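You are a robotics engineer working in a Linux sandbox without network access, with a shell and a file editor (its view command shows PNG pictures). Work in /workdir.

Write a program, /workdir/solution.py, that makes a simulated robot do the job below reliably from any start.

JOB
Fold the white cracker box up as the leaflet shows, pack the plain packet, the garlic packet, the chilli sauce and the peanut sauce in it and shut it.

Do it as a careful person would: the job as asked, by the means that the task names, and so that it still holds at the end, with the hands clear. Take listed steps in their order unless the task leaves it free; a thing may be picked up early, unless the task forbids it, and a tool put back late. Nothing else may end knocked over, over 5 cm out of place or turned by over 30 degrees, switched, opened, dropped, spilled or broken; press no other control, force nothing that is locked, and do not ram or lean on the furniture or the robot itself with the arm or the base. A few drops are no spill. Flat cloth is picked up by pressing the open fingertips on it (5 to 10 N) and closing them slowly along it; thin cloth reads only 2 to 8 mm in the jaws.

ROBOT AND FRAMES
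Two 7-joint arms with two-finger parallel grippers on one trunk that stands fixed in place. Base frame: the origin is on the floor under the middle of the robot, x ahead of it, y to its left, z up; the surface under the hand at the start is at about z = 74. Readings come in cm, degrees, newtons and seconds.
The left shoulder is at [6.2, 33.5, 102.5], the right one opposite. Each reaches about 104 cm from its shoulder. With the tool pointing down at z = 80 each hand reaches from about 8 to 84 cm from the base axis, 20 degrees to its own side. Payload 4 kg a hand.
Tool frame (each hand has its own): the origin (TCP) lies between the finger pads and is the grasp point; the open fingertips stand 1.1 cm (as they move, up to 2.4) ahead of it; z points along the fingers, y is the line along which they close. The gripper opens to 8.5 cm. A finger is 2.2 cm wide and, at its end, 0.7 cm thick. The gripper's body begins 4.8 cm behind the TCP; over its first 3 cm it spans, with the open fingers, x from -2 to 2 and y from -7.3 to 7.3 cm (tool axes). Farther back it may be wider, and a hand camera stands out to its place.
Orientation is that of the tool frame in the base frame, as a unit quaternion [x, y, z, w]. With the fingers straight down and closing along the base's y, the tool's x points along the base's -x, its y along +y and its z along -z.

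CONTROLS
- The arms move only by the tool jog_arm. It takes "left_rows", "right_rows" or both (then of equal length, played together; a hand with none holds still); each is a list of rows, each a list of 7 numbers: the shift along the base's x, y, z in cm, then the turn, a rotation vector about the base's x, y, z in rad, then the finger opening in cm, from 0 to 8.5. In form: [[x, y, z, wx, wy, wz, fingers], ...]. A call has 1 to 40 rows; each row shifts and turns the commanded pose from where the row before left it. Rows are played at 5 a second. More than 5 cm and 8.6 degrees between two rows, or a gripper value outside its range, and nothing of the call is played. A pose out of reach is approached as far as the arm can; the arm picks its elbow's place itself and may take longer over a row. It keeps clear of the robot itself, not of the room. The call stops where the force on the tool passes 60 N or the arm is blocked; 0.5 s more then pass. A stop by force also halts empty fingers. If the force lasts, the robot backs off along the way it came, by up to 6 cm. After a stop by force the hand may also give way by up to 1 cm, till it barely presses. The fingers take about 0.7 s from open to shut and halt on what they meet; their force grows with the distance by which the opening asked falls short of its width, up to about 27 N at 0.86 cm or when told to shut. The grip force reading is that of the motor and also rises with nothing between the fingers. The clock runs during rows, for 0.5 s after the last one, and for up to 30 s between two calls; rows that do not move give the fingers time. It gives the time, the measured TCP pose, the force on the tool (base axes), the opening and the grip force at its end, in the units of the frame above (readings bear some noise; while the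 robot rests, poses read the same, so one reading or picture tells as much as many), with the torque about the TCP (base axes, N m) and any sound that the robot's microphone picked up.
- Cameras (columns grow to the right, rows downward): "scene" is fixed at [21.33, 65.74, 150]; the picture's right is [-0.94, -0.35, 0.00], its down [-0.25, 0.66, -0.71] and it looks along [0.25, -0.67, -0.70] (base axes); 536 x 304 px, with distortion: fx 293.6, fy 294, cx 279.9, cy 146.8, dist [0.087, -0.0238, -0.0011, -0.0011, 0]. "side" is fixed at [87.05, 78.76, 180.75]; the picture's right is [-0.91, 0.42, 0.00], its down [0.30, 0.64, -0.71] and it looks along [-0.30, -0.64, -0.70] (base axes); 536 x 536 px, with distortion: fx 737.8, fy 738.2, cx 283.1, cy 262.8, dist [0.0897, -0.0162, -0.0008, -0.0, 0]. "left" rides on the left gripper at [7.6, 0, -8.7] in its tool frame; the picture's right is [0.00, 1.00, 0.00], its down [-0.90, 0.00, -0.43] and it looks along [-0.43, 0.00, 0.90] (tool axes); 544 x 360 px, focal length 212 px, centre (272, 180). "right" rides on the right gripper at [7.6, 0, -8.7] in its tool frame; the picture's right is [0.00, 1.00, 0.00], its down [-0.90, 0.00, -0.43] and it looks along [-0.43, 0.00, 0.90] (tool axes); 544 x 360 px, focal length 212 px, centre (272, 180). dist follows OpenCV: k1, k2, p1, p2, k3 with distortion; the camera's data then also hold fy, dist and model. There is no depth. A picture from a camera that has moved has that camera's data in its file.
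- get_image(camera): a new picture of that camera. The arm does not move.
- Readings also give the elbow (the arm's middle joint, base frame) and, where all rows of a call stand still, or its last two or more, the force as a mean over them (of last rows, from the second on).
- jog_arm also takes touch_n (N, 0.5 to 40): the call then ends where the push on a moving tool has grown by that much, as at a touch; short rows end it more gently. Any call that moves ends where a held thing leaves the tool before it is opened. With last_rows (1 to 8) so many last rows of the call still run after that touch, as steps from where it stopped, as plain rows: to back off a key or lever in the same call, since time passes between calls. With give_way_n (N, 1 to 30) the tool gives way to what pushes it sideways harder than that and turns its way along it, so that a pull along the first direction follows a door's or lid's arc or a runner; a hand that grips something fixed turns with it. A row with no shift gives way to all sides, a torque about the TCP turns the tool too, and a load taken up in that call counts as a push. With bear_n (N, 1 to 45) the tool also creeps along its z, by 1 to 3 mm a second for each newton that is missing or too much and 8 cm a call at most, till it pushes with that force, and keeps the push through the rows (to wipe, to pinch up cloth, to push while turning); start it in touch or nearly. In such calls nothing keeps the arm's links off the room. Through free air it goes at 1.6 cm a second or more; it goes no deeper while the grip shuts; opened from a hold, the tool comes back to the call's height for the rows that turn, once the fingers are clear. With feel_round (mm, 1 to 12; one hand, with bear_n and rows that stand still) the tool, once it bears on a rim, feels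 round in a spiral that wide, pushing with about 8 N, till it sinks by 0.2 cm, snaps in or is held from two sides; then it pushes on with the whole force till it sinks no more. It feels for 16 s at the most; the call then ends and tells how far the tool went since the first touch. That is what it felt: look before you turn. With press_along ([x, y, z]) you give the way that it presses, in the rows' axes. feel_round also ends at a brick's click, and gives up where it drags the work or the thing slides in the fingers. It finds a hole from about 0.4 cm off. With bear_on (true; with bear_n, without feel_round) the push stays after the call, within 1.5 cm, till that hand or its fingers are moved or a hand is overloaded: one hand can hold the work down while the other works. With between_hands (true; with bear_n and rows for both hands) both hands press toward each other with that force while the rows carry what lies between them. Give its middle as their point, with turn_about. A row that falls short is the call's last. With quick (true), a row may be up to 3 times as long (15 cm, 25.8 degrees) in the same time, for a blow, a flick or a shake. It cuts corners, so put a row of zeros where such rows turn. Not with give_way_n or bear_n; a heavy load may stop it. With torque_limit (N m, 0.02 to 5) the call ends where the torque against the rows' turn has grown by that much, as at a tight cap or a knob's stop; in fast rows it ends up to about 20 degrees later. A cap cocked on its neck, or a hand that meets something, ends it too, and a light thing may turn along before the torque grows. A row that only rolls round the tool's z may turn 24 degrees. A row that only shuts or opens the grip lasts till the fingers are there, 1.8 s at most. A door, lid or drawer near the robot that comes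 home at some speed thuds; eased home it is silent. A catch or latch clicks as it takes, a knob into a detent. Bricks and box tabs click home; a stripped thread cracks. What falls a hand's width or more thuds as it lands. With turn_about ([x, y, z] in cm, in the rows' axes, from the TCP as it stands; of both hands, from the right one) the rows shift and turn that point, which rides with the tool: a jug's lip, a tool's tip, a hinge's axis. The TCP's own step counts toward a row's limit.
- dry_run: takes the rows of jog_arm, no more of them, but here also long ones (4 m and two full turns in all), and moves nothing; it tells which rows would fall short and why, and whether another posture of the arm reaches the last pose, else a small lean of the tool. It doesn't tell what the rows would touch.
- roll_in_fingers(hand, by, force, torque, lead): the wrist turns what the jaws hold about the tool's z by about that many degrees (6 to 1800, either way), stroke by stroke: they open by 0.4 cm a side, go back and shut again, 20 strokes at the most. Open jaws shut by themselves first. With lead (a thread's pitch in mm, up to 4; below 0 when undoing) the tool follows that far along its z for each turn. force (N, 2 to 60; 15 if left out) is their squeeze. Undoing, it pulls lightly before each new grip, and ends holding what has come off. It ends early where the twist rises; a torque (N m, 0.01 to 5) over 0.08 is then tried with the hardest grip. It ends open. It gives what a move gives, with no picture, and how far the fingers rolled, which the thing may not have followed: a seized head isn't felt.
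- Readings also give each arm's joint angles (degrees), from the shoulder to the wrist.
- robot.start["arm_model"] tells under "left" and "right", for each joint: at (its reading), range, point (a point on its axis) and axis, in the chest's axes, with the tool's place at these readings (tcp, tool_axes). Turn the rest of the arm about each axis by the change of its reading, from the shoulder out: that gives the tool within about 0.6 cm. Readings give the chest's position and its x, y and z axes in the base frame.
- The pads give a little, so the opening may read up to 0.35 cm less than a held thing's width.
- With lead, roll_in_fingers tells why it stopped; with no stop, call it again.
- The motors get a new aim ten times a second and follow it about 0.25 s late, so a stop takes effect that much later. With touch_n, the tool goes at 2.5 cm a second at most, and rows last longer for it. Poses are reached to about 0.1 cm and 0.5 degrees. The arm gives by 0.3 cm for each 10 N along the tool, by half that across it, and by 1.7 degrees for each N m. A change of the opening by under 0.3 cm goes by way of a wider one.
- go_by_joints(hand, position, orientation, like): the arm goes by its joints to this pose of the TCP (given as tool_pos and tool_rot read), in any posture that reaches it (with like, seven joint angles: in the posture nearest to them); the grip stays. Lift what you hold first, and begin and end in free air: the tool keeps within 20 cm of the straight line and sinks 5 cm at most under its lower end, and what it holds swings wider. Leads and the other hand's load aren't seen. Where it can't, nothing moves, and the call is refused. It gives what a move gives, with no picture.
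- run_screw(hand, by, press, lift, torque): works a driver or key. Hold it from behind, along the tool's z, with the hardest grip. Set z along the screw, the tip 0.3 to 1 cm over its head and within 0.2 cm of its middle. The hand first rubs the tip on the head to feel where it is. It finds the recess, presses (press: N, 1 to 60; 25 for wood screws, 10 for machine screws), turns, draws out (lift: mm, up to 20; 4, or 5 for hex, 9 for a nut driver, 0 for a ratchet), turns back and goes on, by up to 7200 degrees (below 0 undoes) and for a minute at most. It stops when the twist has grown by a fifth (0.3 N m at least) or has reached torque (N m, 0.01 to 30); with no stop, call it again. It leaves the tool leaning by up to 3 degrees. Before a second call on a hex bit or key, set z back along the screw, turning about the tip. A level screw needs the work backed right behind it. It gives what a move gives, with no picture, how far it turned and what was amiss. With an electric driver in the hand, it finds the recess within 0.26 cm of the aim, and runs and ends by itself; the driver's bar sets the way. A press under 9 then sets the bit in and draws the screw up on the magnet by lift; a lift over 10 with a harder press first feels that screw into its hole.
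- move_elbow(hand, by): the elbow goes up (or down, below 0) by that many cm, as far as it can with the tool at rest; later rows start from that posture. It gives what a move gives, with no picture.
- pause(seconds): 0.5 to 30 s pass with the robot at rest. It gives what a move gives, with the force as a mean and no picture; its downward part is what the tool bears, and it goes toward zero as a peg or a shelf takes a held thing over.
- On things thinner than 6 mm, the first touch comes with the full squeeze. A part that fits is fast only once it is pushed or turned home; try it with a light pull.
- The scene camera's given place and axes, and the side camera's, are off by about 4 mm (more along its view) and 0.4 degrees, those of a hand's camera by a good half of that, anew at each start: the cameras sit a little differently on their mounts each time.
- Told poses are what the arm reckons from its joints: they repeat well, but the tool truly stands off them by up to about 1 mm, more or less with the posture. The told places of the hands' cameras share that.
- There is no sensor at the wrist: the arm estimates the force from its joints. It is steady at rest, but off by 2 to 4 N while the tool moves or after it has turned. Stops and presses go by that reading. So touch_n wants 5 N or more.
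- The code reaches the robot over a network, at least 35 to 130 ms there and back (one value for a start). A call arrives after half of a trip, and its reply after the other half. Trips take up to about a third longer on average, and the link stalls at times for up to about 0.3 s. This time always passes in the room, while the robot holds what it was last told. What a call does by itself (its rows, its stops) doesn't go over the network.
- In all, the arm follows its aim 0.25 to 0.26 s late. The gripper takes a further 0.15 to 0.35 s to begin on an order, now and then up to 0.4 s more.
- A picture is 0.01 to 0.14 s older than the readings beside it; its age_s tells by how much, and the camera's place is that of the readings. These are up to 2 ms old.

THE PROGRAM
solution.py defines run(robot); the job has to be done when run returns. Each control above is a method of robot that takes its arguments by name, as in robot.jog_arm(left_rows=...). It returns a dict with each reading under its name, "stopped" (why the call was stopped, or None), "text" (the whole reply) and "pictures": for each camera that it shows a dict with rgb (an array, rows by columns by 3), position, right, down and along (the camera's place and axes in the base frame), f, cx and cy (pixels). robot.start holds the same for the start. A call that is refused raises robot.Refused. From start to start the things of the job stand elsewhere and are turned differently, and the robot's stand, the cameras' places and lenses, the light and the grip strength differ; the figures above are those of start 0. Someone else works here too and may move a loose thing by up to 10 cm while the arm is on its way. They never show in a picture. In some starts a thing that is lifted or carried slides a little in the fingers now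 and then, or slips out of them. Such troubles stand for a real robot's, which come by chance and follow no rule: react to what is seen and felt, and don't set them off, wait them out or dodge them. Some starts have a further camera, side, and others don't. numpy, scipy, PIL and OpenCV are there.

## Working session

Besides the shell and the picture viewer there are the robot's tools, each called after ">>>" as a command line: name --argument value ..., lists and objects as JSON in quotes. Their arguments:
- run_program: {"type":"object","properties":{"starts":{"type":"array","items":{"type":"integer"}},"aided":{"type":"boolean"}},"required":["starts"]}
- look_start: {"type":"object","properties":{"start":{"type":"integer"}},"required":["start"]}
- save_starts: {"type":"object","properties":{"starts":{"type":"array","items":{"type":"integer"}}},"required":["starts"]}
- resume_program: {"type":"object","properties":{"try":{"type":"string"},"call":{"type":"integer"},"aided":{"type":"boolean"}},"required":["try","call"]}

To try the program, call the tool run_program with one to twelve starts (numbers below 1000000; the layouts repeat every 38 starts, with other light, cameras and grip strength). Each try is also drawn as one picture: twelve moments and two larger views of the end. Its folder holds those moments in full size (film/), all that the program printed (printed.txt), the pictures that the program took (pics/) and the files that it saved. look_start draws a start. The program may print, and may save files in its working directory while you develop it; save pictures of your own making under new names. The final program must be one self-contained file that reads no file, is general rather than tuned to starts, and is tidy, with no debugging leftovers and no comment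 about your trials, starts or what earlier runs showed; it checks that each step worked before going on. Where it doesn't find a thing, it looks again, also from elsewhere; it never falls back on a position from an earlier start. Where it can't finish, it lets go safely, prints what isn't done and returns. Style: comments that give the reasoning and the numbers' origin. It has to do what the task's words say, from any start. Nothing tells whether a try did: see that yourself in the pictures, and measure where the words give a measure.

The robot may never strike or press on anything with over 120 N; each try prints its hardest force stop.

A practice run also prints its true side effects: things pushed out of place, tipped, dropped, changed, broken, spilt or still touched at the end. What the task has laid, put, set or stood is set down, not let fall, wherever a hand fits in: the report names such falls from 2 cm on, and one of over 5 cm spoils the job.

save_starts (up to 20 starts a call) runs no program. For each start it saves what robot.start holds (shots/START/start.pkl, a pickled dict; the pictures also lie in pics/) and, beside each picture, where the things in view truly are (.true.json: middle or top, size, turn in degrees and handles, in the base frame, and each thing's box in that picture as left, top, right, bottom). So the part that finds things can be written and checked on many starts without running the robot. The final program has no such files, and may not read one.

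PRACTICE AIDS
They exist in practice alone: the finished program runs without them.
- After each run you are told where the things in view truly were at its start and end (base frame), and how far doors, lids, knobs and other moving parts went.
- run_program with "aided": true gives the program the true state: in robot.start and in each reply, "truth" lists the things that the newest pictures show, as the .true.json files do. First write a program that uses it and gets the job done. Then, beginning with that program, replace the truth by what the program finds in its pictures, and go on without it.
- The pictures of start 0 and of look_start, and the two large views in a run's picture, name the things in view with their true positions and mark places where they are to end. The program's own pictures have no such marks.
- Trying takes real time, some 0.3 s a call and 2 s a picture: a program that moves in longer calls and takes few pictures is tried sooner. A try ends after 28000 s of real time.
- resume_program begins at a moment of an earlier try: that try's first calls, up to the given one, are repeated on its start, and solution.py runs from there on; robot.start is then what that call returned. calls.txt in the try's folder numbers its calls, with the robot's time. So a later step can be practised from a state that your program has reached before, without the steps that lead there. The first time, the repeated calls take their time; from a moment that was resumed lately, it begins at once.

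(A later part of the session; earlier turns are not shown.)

```bash
cd /workdir && ls && wc -l src/*.py && cat dv/e1.py && cat dv/dbg.py
```

```text
__pycache__
build
dev
dv
lg
mk
pics
pv
runs
shots
solution.py
src
start0
tools
view
   68 src/00_head.py
   74 src/10_model.py
  309 src/20_vision.py
   79 src/24_table.py
   97 src/26_goods.py
  224 src/30_arms.py
  288 src/40_bench.py
  301 src/50_fold.py
  200 src/60_pack.py
   41 src/90_run.py
 1681 total
def A(): return ' '.join(f"{SHORT[k]}{_D['new'][k]['now']:.1f}" for k in ('front wall','wall top','inner wall') if k in _D['new'])
def run(robot):
    j,todo=_resume(robot,'054_start6',7,8); arms=j.arms; rot=upright(EY)
    j.station('right', (0, -12, 20), upright(EX)); j.hold('left', 0, 3, -EY)
    j.station('right', (0, -14, 18), rot, then=[j.at((0,-19,1),rot)])
    start=vec(0,TABS_Y-FINGER_HALF-0.7,0)
    arms.jog('right', j.at(start + UP * 9, rot), j.at(start + UP * 0.6, rot))
    arms.jog('right', j.at(start - UP * 0.05, rot), step=0.4, still=2); idle=arms.force('right')
    F=lambda: j.frame.rot.inv().apply(arms.force('right')-idle)
    def show(t): print(t,_f(j.tip('right'),2),'F',_f(F()),A())
    print('idle',j.frame.rot.inv().apply(idle)); show('')
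    for i in range(5):
        d=np.clip((16+F()[1])/14,-1,1.4)
        arms.jog('right',arms.aim['right'].moved(j.frame.rot.apply(EY)*d),step=0.4,still=2); show(f'push {d:.2f}')
        if abs(16+F()[1])<1: break
    for i in range(12):
        arms.jog('right',arms.aim['right'].moved(UP*0.3),still=1); show('up')
    arms.wait(4); show('wait')
    j.leave('right',-EY*4+UP); show('left'); arms.wait(3); show('')
import re as _re, pickle as _pk, builtins as _bi, time as _time
np.set_printoptions(precision=2, suppress=True, linewidth=200)
_LOG=open('log.txt','w')
def print(*a): _LOG.write(' '.join(map(str,a))+'\n'); _LOG.flush()
SHORT={'left side':'LS','right side':'RS','left front ear':'LFE','right front ear':'RFE','left back ear':'LBE','right back ear':'RBE','front wall':'FW','wall top':'WT','inner wall':'IW','back wall':'BW','lid':'LID','left lid wing':'LW','right lid wing':'RW','lid flap':'FL'}
MINE={('side',-1):'LS',('side',1):'RS',('front ear',-1):'LFE',('front ear',1):'RFE',('back ear',-1):'LBE',('back ear',1):'RBE','front':'FW','top':'WT','inner':'IW','back':'BW','lid':'LID',('wing',-1):'LW',('wing',1):'RW','flap':'FL'}
_D=dict(T={},new={},seen={},n=0,job=None,depth=0)
_call=Arms.call
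def _take(r):
    if r.get('truth'):
        tr=r['truth']; tr=tr['things'] if isinstance(tr,dict) else tr
        _D['new']={t['name'].replace('white cracker box ',''):t for t in tr}; _D['T'].update(_D['new'])
def _dcall(self,name,**a):
    try: r=_call(self,name,**a)
    except Trouble as e: print('  REFUSED',name,str(e)[:250]); raise
    _D['n']+=1
    for l in r.get('text','').split('\n'):
        if l and not _re.match(r'(left|right)_|chest|time|(left|right) joints allow|taken|stops so far',l): print('  TEXT',_D['n'],l[:110],*[_f(self.force(h),0) for h in HANDS if 'stop' in l])
    _take(r)
    if name=='get_image':
        c=a['camera']; p=r['pictures'][c]; j=_D['job']
        _pk.dump(dict(cam=c,pic=p,truth=_D['new'],T=_D['T'],opening=self.state.get(c+'_opening'),mount=self.mount.get(c),joints={h:self.state[h+'_joint angles'] for h in HANDS},frame=j and j.frame and j.frame.pose,angles=j and j.angles,springy=j and j.springy),open('v%03d_%s.pkl'%(_D['n'],c),'wb'))
    return r
Arms.call=_dcall
def _truepose(T=None):
    T=T or _D['new']; b=T.get('white cracker box')
    if not b: return None
    p={k:np.array(v['pivot'][:2]) for k,v in T.items() if 'pivot' in v}; yaw=b['yaw']
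    for a,c,o in(('left side','right side',0),('front wall','back wall',90)):
        if a in p and c in p: d=p[c]-p[a]; yaw=np.clip(np.degrees(np.arctan2(d[1],d[0]))-o,b['yaw']-.5,b['yaw']+.5); break
    return vec(*b['centre'][:2],yaw)
def _changes():
    t=_D['new']; out=[]
    for k,v in SHORT.items():
        if k in t and abs(t[k]['now']-_D['seen'].get(k,0))>2.5: _D['seen'][k]=t[k]['now']; out.append(f"{v}={t[k]['now']:.0f}")
    return ' '.join(out)
_f=lambda v,n=1:','.join(f'{x:.{n}f}' for x in v)
def _err(j):
    p=_truepose()
    return '' if p is None or j.frame is None else 'e(%s)'%_f(j.frame.pose-p)
def _trace(cls,name,show):
    old=getattr(cls,name)
    def new(self,*a,**k):
        _D['job']=self
        try: r=old(self,*a,**k)
        except Trouble as e: raise
        s=show(self,r,*a,**k)
        if s is not None: print(f"{_D['n']} {name}",s,_changes())
        return r
    setattr(cls,name,new)
_fit=fit_box
def fit_box(*a,**k): r=_fit(*a,**k); _D['fit']=r[2:]; return r
def _hand(j,h): return f"{h[0]}({_f(j.tip(h))}) F({_f(j.frame.rot.inv().apply(j.arms.force(h)),0)})"
_trace(Bench,'look',lambda j,r,h,*c: f"{h[0]} {_err(j)} {_D['fit'][0]}/{_D['fit'][1]} "+' '.join(f"{MINE[n]}~{j.angles[n]:.0f}" for n in c))
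_trace(Bench,'survey',lambda j,r: f"t={j.arms.state['time']:.0f} {_f(j.frame.pose)} {_err(j)} table {_f(j.table.frame.pose)} goods {len(j.goods)}")
_trace(Bench,'best_place',lambda j,r,*a: f"{_f(j.frame.pose,0)} -> {_f(r.pose,0)}")
_trace(Bench,'pin',lambda j,r,h,*a: _hand(j,h))
_ea=ear_angle
def ear_angle(*a): r=_ea(*a); print('  ear~',r); return r
for _n in 'lift_edge fold_over roll_front seat_front'.split(): _trace(Folder,_n,lambda j,r,*a,**k:_err(j))
def _save(j,tag):
    _pk.dump(dict(frame=j.frame.pose,angles=j.angles,springy=j.springy,holding=j.holding,goods=j.goods,wall=0,table=dict(vars(j.table),frame=j.table.frame.pose),mount=j.arms.mount,aim={h:(p.position,p.rot.as_quat(),p.opening) for h,p in j.arms.aim.items()},model=j.arms.robot.start['arm_model'],n=_D['n']),open(f's_{tag}.pkl','wb'))
def _load(cls,robot,path):
    S=_pk.load(open('/workdir/runs/'+path,'rb')); robot.start['arm_model']=S['model']; j=cls(robot); _D['job']=j; _D['n']=S['n']
    j.frame=Frame(*S['frame']); j.angles=S['angles']; j.springy=S['springy']; j.holding=S['holding']; vars(j.table).update(S['table']); j.arms.mount=S['mount']; j.arms.wall=j.table.frame=Frame(*j.table.frame); j.goods=S['goods']
    j.arms.aim={h:Pose(p,Rot.from_quat(q),g) for h,(p,q,g) in S['aim'].items()}; return j
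def _arms(robot): _take(robot.start)
def _gerr(j,n):
    t=_D['new'].get(n)
    if not t or n not in j.goods: return f'{n[:2]}?'
    g=j.goods[n]; tp=_truepose(_D['T']); L=Frame(*tp).local(np.array(t['centre']))
    return f"{n[:2]} err({_f(g[:2]-t['centre'][:2])}"+(f",{wrap(g[2]-t['yaw'],180):.0f}" if n in PACKETS else '')+f") true in box({_f(L)}"+(f",{wrap(t['yaw']-tp[2],180):.0f}" if n in PACKETS else '')+")"
_trace(Packer,'notice',lambda j,r,v,n: f"{r} {_gerr(j,n)}")
_trace(Packer,'plan_grip',lambda j,r,n: f"{n} z({_f(r[0].apply(UP),2)}) cam({_f(r[0].apply(EX),1)}) down({_f(r[1].apply(EX),1)})")
_trace(Packer,'pick',lambda j,r,n: f"g={j.arms.pose('right').opening:.2f} {j.arms.state['right_grip_force']:.0f}N")
_trace(Packer,'carry',lambda j,r,n,d: f"g={j.arms.pose('right').opening:.2f} {_gerr(j,n)[-28:]}")
_trace(Packer,'set_down',lambda j,r,n,d: f"{_err(j)}")

_steps=steps
def steps(j):
    _D['job']=j
    def wrapped(i,m):
        def f(*a):
            try: m(*a)
            except Trouble: print(_D['n'],'FAIL',i,_err(j),_changes()); raise
            print(f"{_D['n']} == {i} {m.__name__ if m.__name__!='new' else 'survey'} t={j.arms.state['time']:.0f}",_err(j),_changes()); _save(j,i)
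        return f
    return [(w,wrapped(i,m),*a) for i,(w,m,*a) in enumerate(_steps(j))]
def _resume(robot,run,i,upto=99):
    j=_load(Packer,robot,f'{run}/s_{i}.pkl'); return j,steps(j)[i+1:upto+1]
```

```bash
cd /workdir && cat src/00_head.py src/10_model.py src/30_arms.py
```

```text
"""Fold the cracker box, pack the four goods in it and shut it.

Lengths are cm, angles degrees, forces newtons. Most places are given in the box's
frame: the origin lies on the table under the middle of the box's floor, y points to
the lid, z up, and x to the side that is farther from the robot.
"""
import re

import cv2
import numpy as np
from scipy.optimize import least_squares
from scipy.spatial.transform import Rotation as Rot

EX, EY, UP = np.eye(3)
DOWN = -UP
TABLE_Z = 74.0      # height of the surface under the hands, as the job states it
ATTEMPTS = 5
HANDS = ('left', 'right')
OTHER = {'left': 'right', 'right': 'left'}


class Trouble(Exception):
    """A step did not work and could not be put right."""


def vec(*parts):
    return np.array(parts, float)


def unit(v):
    return np.asarray(v, float) / np.linalg.norm(v)


def cs(angle):
    return np.cos(np.radians(angle)), np.sin(np.radians(angle))


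def wrap(angle, period=360.0):
    return (angle + period / 2) % period - period / 2


def turn(axis, angle):
    return Rot.from_rotvec(unit(axis) * np.radians(angle))


def tool(fingers, camera):
    """Orientation with the fingers along one direction and the camera towards another."""
    z = unit(fingers)
    x = unit(camera - z * (camera @ z))
    return Rot.from_matrix(np.column_stack([x, np.cross(z, x), z]))


class Frame:
    """A place and a heading on the table."""

    def __init__(self, x, y, yaw):
        self.pose = vec(x, y, yaw)
        self.origin = vec(x, y, TABLE_Z)
        self.yaw = yaw
        self.rot = turn(UP, yaw)

    def world(self, points):
        return self.origin + self.rot.apply(points)

    def local(self, points):
        return (np.asarray(points) - self.origin) @ self.rot.as_matrix()


# ---------------------------------------------------------------------------------------
# The blank. Its measures were read off pictures of the flat card.
# ---------------------------------------------------------------------------------------

CARD = 0.3          # thickness; the creases lie at half of it
SIDE_X, SIDE_LEN = 9.65, 4.85
EAR_Y = 7.8
FRONT_Y, TOP_Y, INNER_Y, TABS_Y = -8.15, -12.97, -13.64, -18.35
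BACK_Y, LID_Y, FLAP_Y, FLAP_LEN = 8.17, 12.98, 28.23, 4.05
WING_X, WING_LEN = 9.19, 4.05
TAB_X = 5.3
WALL_TOP = 5.1      # height of the folded walls
NEAR, FAR = -1, 1   # the sign of x on the two sides of the box


def _strip(y0, half0, y1, half1):
    return [(-half0, y0), (half0, y0), (half1, y1), (-half1, y1)]


def _panels():
    """name: (parent, point on the crease, direction away from it, convex outline)"""
    panels = {
        'floor': (None, None, None, _strip(FRONT_Y, SIDE_X, BACK_Y, SIDE_X)),
        'front': ('floor', EY * FRONT_Y, -EY, _strip(TOP_Y, 9.6, FRONT_Y, 9.6)),
        'top': ('front', EY * TOP_Y, -EY, _strip(INNER_Y, 9.45, TOP_Y, 9.45)),
        'inner': ('top', EY * INNER_Y, -EY, _strip(TABS_Y, 9.1, INNER_Y, 9.4)),
        'back': ('floor', EY * BACK_Y, EY, _strip(BACK_Y, 9.6, LID_Y, 9.6)),
        'lid': ('back', EY * LID_Y, EY, _strip(LID_Y, 9.25, FLAP_Y, 9.25)),
        'flap': ('lid', EY * FLAP_Y, EY, _strip(FLAP_Y, 8.8, FLAP_Y + FLAP_LEN, 7.6)),
    }
    for s in (NEAR, FAR):
        def mirrored(points):
            return [(s * x, y) for x, y in points]
        edge = SIDE_X + SIDE_LEN
        panels['side', s] = ('floor', EX * s * SIDE_X, EX * s, mirrored(
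            [(SIDE_X, -EAR_Y), (edge, -EAR_Y), (edge, EAR_Y), (SIDE_X, EAR_Y)]))
        panels['front ear', s] = (('side', s), -EY * EAR_Y, -EY, mirrored(
            [(9.9, -EAR_Y), (14.3, -EAR_Y), (14.3, -11.9), (13.3, -13.85), (9.9, -13.85)]))
        panels['back ear', s] = (('side', s), EY * EAR_Y, EY, mirrored(
            [(9.9, EAR_Y), (14.3, EAR_Y), (14.3, 11.35), (13.3, 13.35), (9.9, 13.35)]))
        panels['tab', s] = ('inner', None, None, mirrored(
            [(3.7, TABS_Y), (6.9, TABS_Y), (6.7, TABS_Y - 0.28), (3.9, TABS_Y - 0.28)]))
        panels['wing', s] = ('lid', EX * s * WING_X, EX * s, mirrored(
            [(WING_X, 13.4), (10.4, 13.9), (11.2, 14.6), (12.5, 16.4), (13.24, 17.9),
             (13.24, 26.1), (WING_X, 27.6)]))
    return panels


PANELS = _panels()


def card_faces(frame, angles):
    """Both faces of every panel in the base frame, for the given crease angles."""
    moved, faces = {None: (frame.rot.as_matrix(), frame.origin)}, {}
    for name, (parent, crease, outward, outline) in PANELS.items():
        rot, shift = moved[parent]
        if angles.get(name):
            fold = turn(np.cross(outward, UP), angles[name]).as_matrix()
            pivot = crease + UP * CARD / 2
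            rot, shift = rot @ fold, shift + rot @ (pivot - fold @ pivot)
        moved[name] = rot, shift
        flat = np.array([[(x, y, z) for x, y in outline] for z in (0.0, CARD)])
        faces[name] = flat @ rot.T + shift
    return faces


def lid_point(back, lid, along, inside=0.0):
    """(y, z) of a point of the lid, so far from its crease and so far off its inner face."""
    (c1, s1), (c2, s2) = cs(back), cs(back + lid)
    wall = LID_Y - BACK_Y
    return (BACK_Y + wall * c1 + along * c2 - inside * s2,
            CARD / 2 + wall * s1 + along * s2 + inside * c2)


# ---------------------------------------------------------------------------------------
# Moving.
# ---------------------------------------------------------------------------------------

FINGER_HALF = 1.1       # half the width of a finger, along the tool's x
FINGER_BACK = 0.75      # thickness of a fingertip, along the tool's y
WRIST_LENGTH = 31.0     # from the wrist's centre to the TCP
ARM_REACH = 73.0        # from the shoulder to the wrist's centre, with the arm stretched
LINK_RADIUS = 7.0


def tips_ahead(opening):
    """How far the fingertips stand ahead of the TCP: they swing on links 5.7 long."""
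    return 2.4 + 5.715 * (np.sqrt(1 - (opening / 11.43 - 0.103) ** 2) - 0.9947)


class Pose:
    def __init__(self, position, rot, opening=0.0):
        self.position, self.rot, self.opening = np.asarray(position, float), rot, opening

    def moved(self, by=(0, 0, 0), opening=None):
        return Pose(self.position + by, self.rot, self.opening if opening is None else opening)


class Chain:
    """Kinematics of one arm; joint angles in radians."""

    def __init__(self, start, hand):
        model, chest = start['arm_model'][hand], np.array(start['chest position'])
        axes = np.array(start['chest axes'])
        self.zero, self.limit = np.radians(model['at']), np.radians(model['range'])
        self.points = np.array(model['point']) @ axes + chest
        self.axes = np.array([unit(a) for a in model['axis']]) @ axes
        self.tcp = np.array(model['tcp']) @ axes + chest
        self.tool = Rot.from_matrix((np.array(model['tool_axes']) @ axes).T).as_matrix()
        self.shoulder = self.points[1]

    def forward(self, q):
        rot, shift, points, axes = np.eye(3), np.zeros(3), [], []
        steps = Rot.from_rotvec(self.axes * (q - self.zero)[:, None]).as_matrix()
        for point, axis, step in zip(self.points, self.axes, steps):
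            points.append(rot @ point + shift)
            axes.append(rot @ axis)
            rot, shift = rot @ step, shift + rot @ (point - step @ point)
        return rot @ self.tcp + shift, rot @ self.tool, np.array(points), np.array(axes)

    def solve(self, pose, swivel):
        """Joint angles for a pose, elbow up, with the upper arm turned by `swivel`; or None."""
        goal = pose.rot.as_matrix()
        wrist = pose.position - WRIST_LENGTH * goal[:, 2] - self.shoulder
        heading = np.arctan2(wrist[1], wrist[0]) * self.axes[0, 2]
        q = vec(heading, 0.5, 0, 1.4, 0, 1.2, 0)
        _, rot, _, axes = self.forward(q)
        q[6] = np.arctan2(np.cross(rot[:, 0], goal[:, 0]) @ axes[6], rot[:, 0] @ goal[:, 0])
        q = self.approach(q, pose, swivel)
        return None if q is None or np.sin(q[5]) < 0 else wrap(q, 2 * np.pi)

    def approach(self, q, pose, swivel=None):
        """Go to a pose by the least joint motion, as the robot does with rows; or None."""
        goal, count = pose.rot.as_matrix(), 6 if swivel is None else 7
        for _ in range(40):
            tcp, rot, points, axes = self.forward(q)
            miss = np.r_[(pose.position - tcp) / 30, Rot.from_matrix(goal @ rot.T).as_rotvec(),
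                         (swivel or 0.0) - q[2]][:count]
            if np.abs(miss).max() < 2e-3:
                return q
            jacobian = np.vstack([np.cross(axes, tcp - points).T / 30, axes.T, np.eye(7)[2]])[:count]
            step = jacobian.T @ np.linalg.solve(jacobian @ jacobian.T + 1e-4 * np.eye(count), miss)
            q = q + step * min(1, 0.3 / np.abs(step).max())
        return None

    def body(self, q):
        """Points along the upper arm, the forearm and the wrist."""
        tcp, rot, points, _ = self.forward(q)
        knots = [points[1], points[3], points[5], tcp - 14 * rot[:, 2]]
        return np.concatenate([np.linspace(a, b, 8)[1:] for a, b in zip(knots, knots[1:])])

    def stretch(self, pose):
        return np.linalg.norm(pose.position - pose.rot.apply(UP) * WRIST_LENGTH - self.shoulder)


class Arms:
    """The robot, with the commanded poses that its relative rows add up to."""

    def __init__(self, robot):
        self.robot, self.state = robot, dict(robot.start)
        self.chain = {hand: Chain(robot.start, hand) for hand in HANDS}
        self.aim = {hand: self.pose(hand) for hand in HANDS}
        self.mount = {hand: np.zeros(6) for hand in HANDS}
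        self.wall = None    # a frame whose x runs along the wall at the table's right end
        self.heard = ''
        self.carrying = False

    def pose(self, hand):
        return Pose(self.state[hand + '_tool_pos'], Rot.from_quat(self.state[hand + '_tool_rot']),
                    float(np.clip(self.state[hand + '_opening'], 0, 8.5)))

    def force(self, hand):
        return np.array(self.state[hand + '_wrist_force'], float)

    def holds(self, hand):
        return self.pose(hand).opening > self.aim[hand].opening + 0.15

    def joints(self, hand):
        return np.radians(self.state[hand + '_joint angles'])

    def call(self, name, **arguments):
        try:
            reply = getattr(self.robot, name)(**arguments)
        except self.robot.Refused as refusal:
            raise Trouble(f'{name} was refused: {refusal}') from None
        self.state.update(reply)
        self.heard += ''.join(line for line in reply['text'].splitlines()
                              if line.startswith('heard'))
        return reply

    def view(self, camera):
        return self.as_view(camera, self.call('get_image', camera=camera)['pictures'][camera])

    def as_view(self, camera, picture):
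        if camera in HANDS:
            return View(camera, picture, self.pose(camera).opening, self.mount[camera])
        return View(camera, picture)

    def wait(self, seconds):
        self.call('pause', seconds=seconds)

    def sync(self, hand):
        self.aim[hand] = self.pose(hand).moved(opening=self.aim[hand].opening)

    def jog(self, hand, *path, step=3.5, swing=8.0, still=0, **options):
        """Follow a path of poses; a stop that was not asked for raises Trouble."""
        other = OTHER[hand]
        rows, ends, last, kept = [], [], self.aim[hand], self.aim[other]
        for pose in path:
            shift, spin = pose.position - last.position, (pose.rot * last.rot.inv()).as_rotvec()
            count = int(max(np.linalg.norm(shift) / step, np.degrees(np.linalg.norm(spin)) / swing)
                        - 1e-6) + 1
            for opening in np.linspace(last.opening, pose.opening, count + 1)[1:]:
                rows.append([*map(float, np.r_[shift, spin] / count), float(opening)])
            ends.append(len(rows))
            last = pose
        rows += [[0.0] * 6 + [float(last.opening)]] * (still + (not rows))
        for first in range(0, len(rows), 40):
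            stopped = self.call('jog_arm', **{hand + '_rows': rows[first:first + 40]},
                                **options)['stopped']
            if stopped:
                break
        self.aim[hand] = last
        # A stop sets the commanded poses of both hands to the measured ones.
        for synced in HANDS if stopped else [hand] * bool(options):
            self.sync(synced)
        lost = re.search(r'row (\d+).*left the tool', stopped or '')
        if lost and not self.carrying:
            # Card that slides out of a pinch is no loss: lean on the box again and go on.
            self.jog(other, kept, step=0.4)
            rest = [pose for pose, end in zip(path, ends) if end >= first + int(lost[1])]
            return self.jog(hand, *rest, step=step, swing=swing, still=still, **options)
        if lost or (stopped and 'touch_n' not in options):
            raise Trouble(f'a move of the {hand} hand ended early: {stopped}')
        return stopped

    def press(self, hand, force, direction, *path, still=0, **options):
        self.jog(hand, *path, still=still, bear_n=force,
                 press_along=[float(d) for d in direction], **options)

    def leave(self, hand, by, opening=None):
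        """Move out of a contact. The commanded pose lies up to 2 deeper than the measured one."""
        self.sync(hand)
        self.jog(hand, self.aim[hand].moved(by, opening))
        self.sync(hand)

    def posture(self, hand, goal, then=()):
        """(cost, joint angles) for a pose, best clear of limits, wall and the other arm.

        The poses `then`, to which rows will lead on from there, count as well.
        """
        chain, other = self.chain[hand], OTHER[hand]
        other_body = self.chain[other].body(self.joints(other))[5:]

        def cost(q):
            room = np.degrees(np.minimum(q - chain.limit[:, 0], chain.limit[:, 1] - q))
            body = chain.body(q)
            apart = np.linalg.norm(body[:, None] - other_body, axis=2).min(1)
            total = ((np.clip(20 - room, 0, None) ** 2).sum() / 100 + 100 * (room.min() < 1)
                     + (np.clip(2 * LINK_RADIUS + 8 - apart, 0, None) ** 2).sum() / 100)
            if self.wall:
                gap = self.wall.local(body)[:, 1].min()
                total += max(0, LINK_RADIUS + 9 - gap) ** 2 / 10
            return total
        best, least = None, np.inf
        for swivel in np.radians(np.arange(-60, 61, 12)):
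            q = chain.solve(goal, swivel)
            if q is None or cost(q) >= 100:
                continue
            total = abs(swivel) + 0.5 * abs(swivel - self.joints(hand)[2]) + cost(q)
            for later in (chain.approach(q, pose) for pose in then):
                total += 20 if later is None else cost(later)
            if total < least:
                best, least = q, total
        return least, best

    def travel(self, hand, goal, then=()):
        """Go through free air to a pose, by the joints if the posture has to change."""
        _, q = self.posture(hand, goal, then)
        if q is None:
            raise Trouble(f'the {hand} hand cannot reach its place')
        change = np.abs(q - self.joints(hand))
        if change[2] > 0.22 or change.max() > 0.9:
            try:
                stopped = self.call('go_by_joints', hand=hand, position=goal.position.tolist(),
                                    orientation=goal.rot.as_quat().tolist(),
                                    like=np.degrees(q).tolist())['stopped']
            except Trouble:
                stopped = None      # refused: nothing has moved, and rows may still get there
            self.sync(hand)
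            if stopped:
                raise Trouble(f'a move of the {hand} hand ended early: {stopped}')
        for _ in range(2):
            self.jog(hand, goal)
            if np.linalg.norm(self.pose(hand).position - goal.position) < 1:
                return
            self.sync(hand)
        raise Trouble(f'the {hand} hand fell short of its place')
```

```bash
cd /workdir && cat src/50_fold.py
```

```text
# ---------------------------------------------------------------------------------------
# Folding, in the leaflet's order.
# ---------------------------------------------------------------------------------------

SPRING_BACK = 0.6   # a crease comes to rest at this share of the angle it was held at for 5 s
BENT_BACK = -42.0   # rest angle of an ear that met the floor while its side was folded over


class Folder(Bench):
    """Whatever is to stand up is first folded far over, and then left to spring back."""

    def lift_edge(self, hand, crease, outward, length, rot, force):
        """Raise a flat panel: a fingertip pushes on its edge, so that it stands up like a strut."""
        arms, start = self.arms, crease + outward * (length + FINGER_HALF + 0.7)
        arms.jog(hand, self.at(start + UP * 9, rot), self.at(start + UP * 0.6, rot))
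        arms.jog(hand, self.at(start - UP * 0.05, rot), step=0.4)
        self.press(hand, force + self.attempt, -outward, still=5)
        foot = self.tip(hand) - outward * length
        arc = [foot + length * (outward * c + UP * s)
               for c, s in map(cs, range(3, 43, 3))]
        self.press(hand, force + self.attempt, -outward, *(self.at(point, rot) for point in arc))
        self.leave(hand, outward * 4.2 + UP)

    def fold_over(self, crease, outward, length, rot, to, radius, force):
        """Go under a raised panel, push it over and keep it there, by a force if one is given."""
        arms = self.arms

        def against_edge(angle):
            c, s = cs(angle)
            return (crease + outward * (length * c + CARD / 2 * s + FINGER_HALF)
                    + UP * np.interp(angle, (40, 88), (0.6, radius)))

        def on_back(angle):
            c, s = cs(angle)
            return (crease + outward * (radius * c + CARD / 2 * s + FINGER_HALF)
                    + UP * (radius * s + CARD / 2 * (1 - c)))
        first = against_edge(0) + outward * 0.4
        path = [first + UP * min(8, self.tip('left')[2] - first[2]), first,
                *map(against_edge, np.arange(25, 91, 9)), *map(on_back, np.linspace(100, to, 8))]
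        arms.jog('left', *(self.at(point, rot) for point in path))
        if force:
            c, s = cs(to)
            self.press('left', force, UP * c - outward * s, still=28)
        else:
            arms.wait(6)
        self.leave('left', UP * 2.5 + outward * 0.6)
        arms.jog('left', self.at(self.tip('left') + UP * 2 + outward * 1.5, rot),
                 self.at(crease + outward * 2 + UP * 7, rot))

    def stand_up(self, name, hold_y, lift_y, fold_y, length, lift, to, radius, force):
        """Fold a side, a wing or the flap. The right hand holds, the left one folds."""
        crease, outward = PANELS[name][1:3]
        rot = upright(-np.abs(outward))
        lift_at, fold_at = crease + EY * lift_y, crease + EY * fold_y
        lookout = vec(lift_at[0] / 4, max(hold_y + 8, lift_at[1] - 3), 20)
        self.release()
        self.station('left', lookout, rot, then=[self.at(lift_at + outward * 7, rot),
                                                 self.at(fold_at - outward * 3, rot)])
        self.hold('right', 0, hold_y, outward)
        if self.attempt:
            self.look('left', name)
        if self.angles.get(name, 0) < 25:
            self.lift_edge('left', lift_at, outward, length, rot, lift)
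        self.fold_over(fold_at, outward, length, rot, to, radius, force)
        ears = [other for other in PANELS if PANELS[other][0] == name]
        expected = {name: SPRING_BACK * to, **dict.fromkeys(ears, BENT_BACK)}
        self.angles.update(expected)
        self.station('left', lookout, rot)
        self.look('left', name)
        if self.angles[name] < 0.72 * expected[name]:
            self.angles.update(dict.fromkeys(ears, 0.0))
            raise Trouble('the panel does not stand up')

    def fold_side(self, s):
        self.stand_up(('side', s), hold_y=-2, lift_y=0, fold_y=4, length=SIDE_LEN, lift=21,
                      to=160, radius=3.8, force=25)

    def fold_wing(self, s):
        self.stand_up(('wing', s), hold_y=15, lift_y=19, fold_y=24.5, length=WING_LEN, lift=21,
                      to=167, radius=3.2, force=12)
        # Seen from above, a change of this angle looks just like a shift of the box.
        self.angles['wing', s] = SPRING_BACK * 167
        self.springy.remove(('wing', s))

    def fold_flap(self):
        """The flap must rest a little short of square: its spring is what keeps the lid shut."""
        self.stand_up('flap', hold_y=14.5, lift_y=0, fold_y=0, length=FLAP_LEN, lift=23,
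                      to=146, radius=3.2, force=None)

    def place_for_walls(self):
        """The near side is the handle to bring the far side and the front within easy reach."""
        spots = [(16.5, 0, 3), (16.5, 4, 3), (0, -20.5, 2.5), (21, -10, 1.5)]
        spots += [(s * 16.3, y, 2.2) for s in (NEAR, FAR) for y in (-10, 10)]
        reaches = [('left', 17, 0), ('left', 16.5, 10), ('left', -16.5, 10), ('left', 0, 19),
                   ('right', 16.5, -10), ('right', -16.5, -10), ('right', 0, -27)]
        self.drag('left', vec(-SIDE_X, 3, 2), -EY, self.best_place(spots, reaches, 51))

    def place_for_lid(self):
        """The box slides into the room that its front has left, away from the racks."""
        spots = [(s * 15.5, y, 3) for s in (NEAR, FAR) for y in (19, 24.5)]
        spots += [(x, 39, 3) for x in (-7, 0, 7)] + [(0, -11, 2)]
        spots += [(s * 9, y, 3.5) for s in (NEAR, FAR) for y in (-8, 0)]
        reaches = [('left', 16, 19), ('left', -16, 21), ('left', -9, 34), ('right', 6, 4)]
        self.drag('right', vec(0, -7.8, 2), EX, self.best_place(spots, reaches, 44))

    def fold_ear(self, end, s):
        """Sweep an ear round its upright crease, 3.6 from it and low, where the side is stiff.

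        The front ears go only so far that they still lie against the front wall afterwards.
        """
        name = end + ' ear', s
        hand, rot, to = ('left', upright(-EX), 155) if end == 'back' else ('right', upright(EX), 145)
        arms, outward, endward = self.arms, EX * s, EY * SIDE_OF[hand]
        crease = outward * SIDE_X + endward * EAR_Y
        lookout = endward * (9 - self.attempt) + outward * (3 + self.attempt) + UP * 20

        def on_back(angle):
            # The ear's tip passes over a slot in the floor: there the finger rises and, by
            # friction, takes it up.
            c, s = cs(angle)
            along, inner = endward * c - outward * s, -endward * s - outward * c
            return (crease + 3.6 * along - inner * (CARD / 2 + np.abs(inner) @ (FINGER_HALF, 0.9, 0))
                    + UP * np.interp(angle, (50, 112, 140), (1.0, 2.8, 1.3)))
        if s == NEAR or self.attempt:
            self.release()
            self.station(hand, lookout, rot,
                         then=[self.at(endward * 10 + EX * x, rot) for x in (-16, 16)])
            self.hold(OTHER[hand], 0, -3 * SIDE_OF[hand])
        # Folding the side over has bent the ear outwards, so the finger starts far out.
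        first, last = crease + outward * 6.6 + endward * 2.2 + UP, on_back(to)
        path = [first + UP * 7.8, first, *map(on_back, np.linspace(-30, to, 12))]
        arms.jog(hand, *(self.at(point, rot) for point in path))
        arms.wait(4.5)
        held = arms.force(hand)
        arms.jog(hand, self.at(last - outward * 1.5 + UP, rot),
                 self.at(last - outward * 2 + UP * 7.5, rot), still=3)
        self.angles[name] = SPRING_BACK * to
        if np.linalg.norm(held - arms.force(hand)) > 10:    # a free ear pushes back with about 2
            raise Trouble('the ear has caught on something')
        self.station(hand, lookout, rot)
        if (ear_angle(self.look(hand), self.frame, self.angles, name) or 0) < 65:
            raise Trouble('the ear is not in')

    def raise_front(self):
        """Lift the inner wall by its edge, then wedge a finger under the whole front.

        The lift breaks the outer one of the wall's two top creases. It has to give first, or the
        inner wall would later come down on the ears instead of behind them.
        """
        rot = upright(EY)

        def under(y, z, lean):
            return self.at((0, y, z), turn(EX, lean) * rot, offset=EX * FINGER_HALF)
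        self.station('right', (0, -12, 20), upright(EX))
        self.hold('left', 0, 3, -EY)
        self.station('right', (0, -14, 18), rot, then=[under(-19, 1, 0), under(-15, 1, 20)])
        self.lift_edge('right', EY * TOP_Y, -EY, TOP_Y - TABS_Y, rot, 21)
        self.arms.jog('right', under(-19, 3, 0), under(-18.7, 0.25, 0))
        self.arms.jog('right', under(-16.8, 0.4, 3), under(-15.4, 1.2, 18), step=0.7, swing=4)
        path = []
        for angle in (15, 22, 30, 38, 46, 54, 62, 70, 80, 90, 98):
            (c, s), radius = cs(angle), np.interp(angle, (40, 60), (7.2, 7.8))
            path.append(under(FRONT_Y - radius * c, CARD / 2 + radius * s,
                              np.interp(angle, (40, 90), (20, 0))))
        self.arms.jog('right', *path, under(-12, 8.5, 0), under(-16, 10, 0))
        self.angles.update(front=38, top=20)
        self.station('right', (0, -19, 19), upright(EX),
                     then=[self.finger(-17, 5), self.finger(-4, 5, 32), self.finger(-5, 1)])
        self.look('right', 'front')
        if self.angles['front'] < 22:
            self.angles['top'] = 0
            raise Trouble('the front wall did not come up')

    def finger(self, y, z, lean=0.0, opening=0.0, back=0.0, x=0.0):
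        """The right hand across the front wall, with the inner finger's pad or back at a point."""
        return self.at((x, y, z), turn(EX, lean) * upright(EX), opening, -EY * (opening / 2 + back))

    def roll_front(self):
        """Push the front wall upright, then tip the inner wall over the ears between both pads."""
        arms, finger = self.arms, self.finger

        def pinching(angle):
            (c, s), radius = cs(angle), np.interp(angle, (40, 90), (3.3, 2.9))
            inner = vec(-7.3 + radius * c + CARD / 2 * s, 4.9 - radius * s + CARD / 2 * c)
            span = inner - (-8.0, min(2.3, inner[1]))
            return finger(*inner, np.degrees(np.arctan2(span[1], span[0])), np.linalg.norm(span))
        arc = [(FRONT_Y - 7.8 * c, CARD / 2 + 7.8 * s)
               for c, s in map(cs, (45, 55, 65, 75, 85, 95, 102))]
        arms.jog('right', *(finger(y, z, back=FINGER_BACK) for y, z in (
            (-19, 11), (-17, 5.6), *arc, (-5.5, 7.6), (-4.5, 7.0), (-3.8, 6.3), (-3.5, 5.7))))
        # The inner finger stays on the inner wall while the other opens to behind the front wall.
        arms.jog('right', *(finger(-4, 5.8, 0, opening) for opening in (1, 2, 3, 4)),
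                 finger(-4, 5.7, 8, 5.3), finger(-4, 5.6, 16, 5.6), finger(-4, 5.4, 24, 5.4),
                 finger(-4, 5.1, 32, 5.1), still=1)
        for angles in ((8, 16, 24), (32, 40, 48), (56, 64, 72)):
            arms.jog('right', *map(pinching, angles))

    def seat_front(self, x):
        """Only a pinch close to the floor brings the tabs over their slots; a push sinks them."""
        arms, rot = self.arms, upright(EX)
        arms.jog('right', self.finger(-5, 1.8, 0, 3.3, x=x), self.finger(-5, 0.6, 0, 3.3, x=x), still=1)
        arms.jog('right', self.finger(-6.2, 0.55, 0, 2.1, x=x), still=2)
        arms.jog('right', self.finger(-7.7, 0.5, x=x), still=5)
        arms.jog('right', arms.aim['right'].moved(opening=3), still=3)
        arms.jog('right', arms.aim['right'].moved(UP * 7.5), self.at((x, -7.7, 7), rot),
                 self.at((x, -7.7, 5.8), rot), still=2)
        self.press('right', 30, DOWN, still=10)
        self.leave('right', UP * 4)

    def lock_front(self):
        """Roll the front wall over the ears till both its tabs have clicked into the floor."""
        if self.attempt:
            self.station('right', (0, -19, 19), upright(EX))
            self.hold('left', 0, 3)
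        self.arms.heard = ''
        self.roll_front()
        for x in (0, -TAB_X, TAB_X):
            if x:
                self.arms.jog('right', self.finger(-4.5, 8, 0, 5, x=x), self.finger(-4.5, 3, 0, 5, x=x))
            self.seat_front(x)
            if self.arms.heard.count('click') >= 2:
                break
        else:
            raise Trouble('the tabs did not click into their slots')
        locked = ['front', 'top', 'inner'] + [(name, s) for s in (NEAR, FAR)
                                              for name in ('side', 'front ear')]
        self.angles.update(dict.fromkeys(locked, 90.0))
        self.springy -= set(locked)
        self.release()

    def raise_lid(self):
        """Bring the back wall up, with the lid, by the near wing; the front wall is held down."""
        arms, rot = self.arms, leaning('right', 28)

        def grip(angle, opening):
            # The pads keep the wing's inward lean. The wrist cannot follow the whole swing, so
            # the wing turns a little between them.
            along = turn(EX, angle) * turn(EY, 9) * turn(EX, -0.3 * angle - 24) * upright(-EY)
            return self.at((-8.75, *lid_point(angle, 0, 7.5, 2.9)), along, opening, DOWN)
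        self.release()
        self.station('left', (-4, 24, 18), turn(EX, -24) * upright(-EY),
                     then=[grip(0, 0), grip(70, 0)])
        self.station('right', (2, -12, 18), rot)
        self.look('right')
        self.pin('right', 30 * DOWN, self.at((3, -7.9, WALL_TOP + 0.4), rot, offset=EX * FINGER_HALF))
        self.look('left')
        first = self.angles.get('back', 0)
        arms.jog('left', grip(first, 2.5).moved(UP * 6), grip(first, 2.5))
        arms.jog('left', grip(first, 0), still=3)
        arms.jog('left', *(grip(angle, 0) for angle in np.linspace(first, 70, 13)[1:]))
        arms.wait(5)
        arms.jog('left', grip(70, 2.5), still=3)
        arms.jog('left', arms.aim['left'].moved(arms.aim['left'].rot.apply(DOWN) * 5 + UP * 3))
        self.angles['back'] = 24     # where the wall, with the lid on it, comes to rest
        self.release()
        self.station('left', (-2, 16, 28), upright(-EY))
        self.look('left', 'back')
        if self.angles['back'] < 15:
            raise Trouble('the back wall did not come up')

    def shut(self):
        """The left fingers push the lid up from behind and then down from above."""
        arms, rot, guide = self.arms, leaning('left', 25), leaning('right', 8)
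        back = self.angles['back']

        def pushing(angle):
            return self.at((0, *lid_point(angle, 0, 12.5, -CARD / 2)), rot,
                           offset=-EX * FINGER_HALF)

        def closing(angle):
            return self.at((0, *lid_point(90, angle, 10, -CARD / 2)), rot,
                           offset=EX * np.interp(angle, (60, 70), (-FINGER_HALF, FINGER_HALF)))
        self.station('left', (-2, 27, 26), rot, then=[pushing(30), closing(90)])
        self.station('right', (0, -10, 22), guide)
        self.look('right')
        # The finger that holds the front wall down stands a little proud of its inner face, so
        # that the flap slides down it into the box.
        self.pin('right', 25 * DOWN,
                 self.at((0, -7.15, WALL_TOP + 0.65), guide, offset=-EX * FINGER_HALF))
        end = vec(0, *lid_point(back - 5, 0, FLAP_Y - LID_Y))
        arms.jog('left', self.at(end + (0, 3, 6), rot), self.at(end + (0, 2.5, -1.5), rot),
                 *map(pushing, np.linspace(back - 10, 90, 9)))
        for angles in ((8, 16, 24, 32, 40, 48, 56), (60, 64, 68, 72, 76, 80)):
            arms.jog('left', *map(closing, angles))
        self.holding = None
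        self.leave('right', UP * 2.5 - EY * 0.5)
        self.leave('right', UP * 3 - EY * 6)
        arms.jog('left', *map(closing, (83, 86, 88, 90, 92)))
        self.press('left', 20, DOWN, still=5)
        arms.wait(5)
        self.leave('left', UP * 3)
        self.angles.update(back=88, lid=92)
        self.springy -= {'back', 'flap'}
        self.park('left')
        self.station('right', (0, -10, 22), guide)
        arms.wait(5)
        self.look('right', 'lid')
        if self.angles['lid'] < 85:
            raise Trouble('the lid has sprung open')
```

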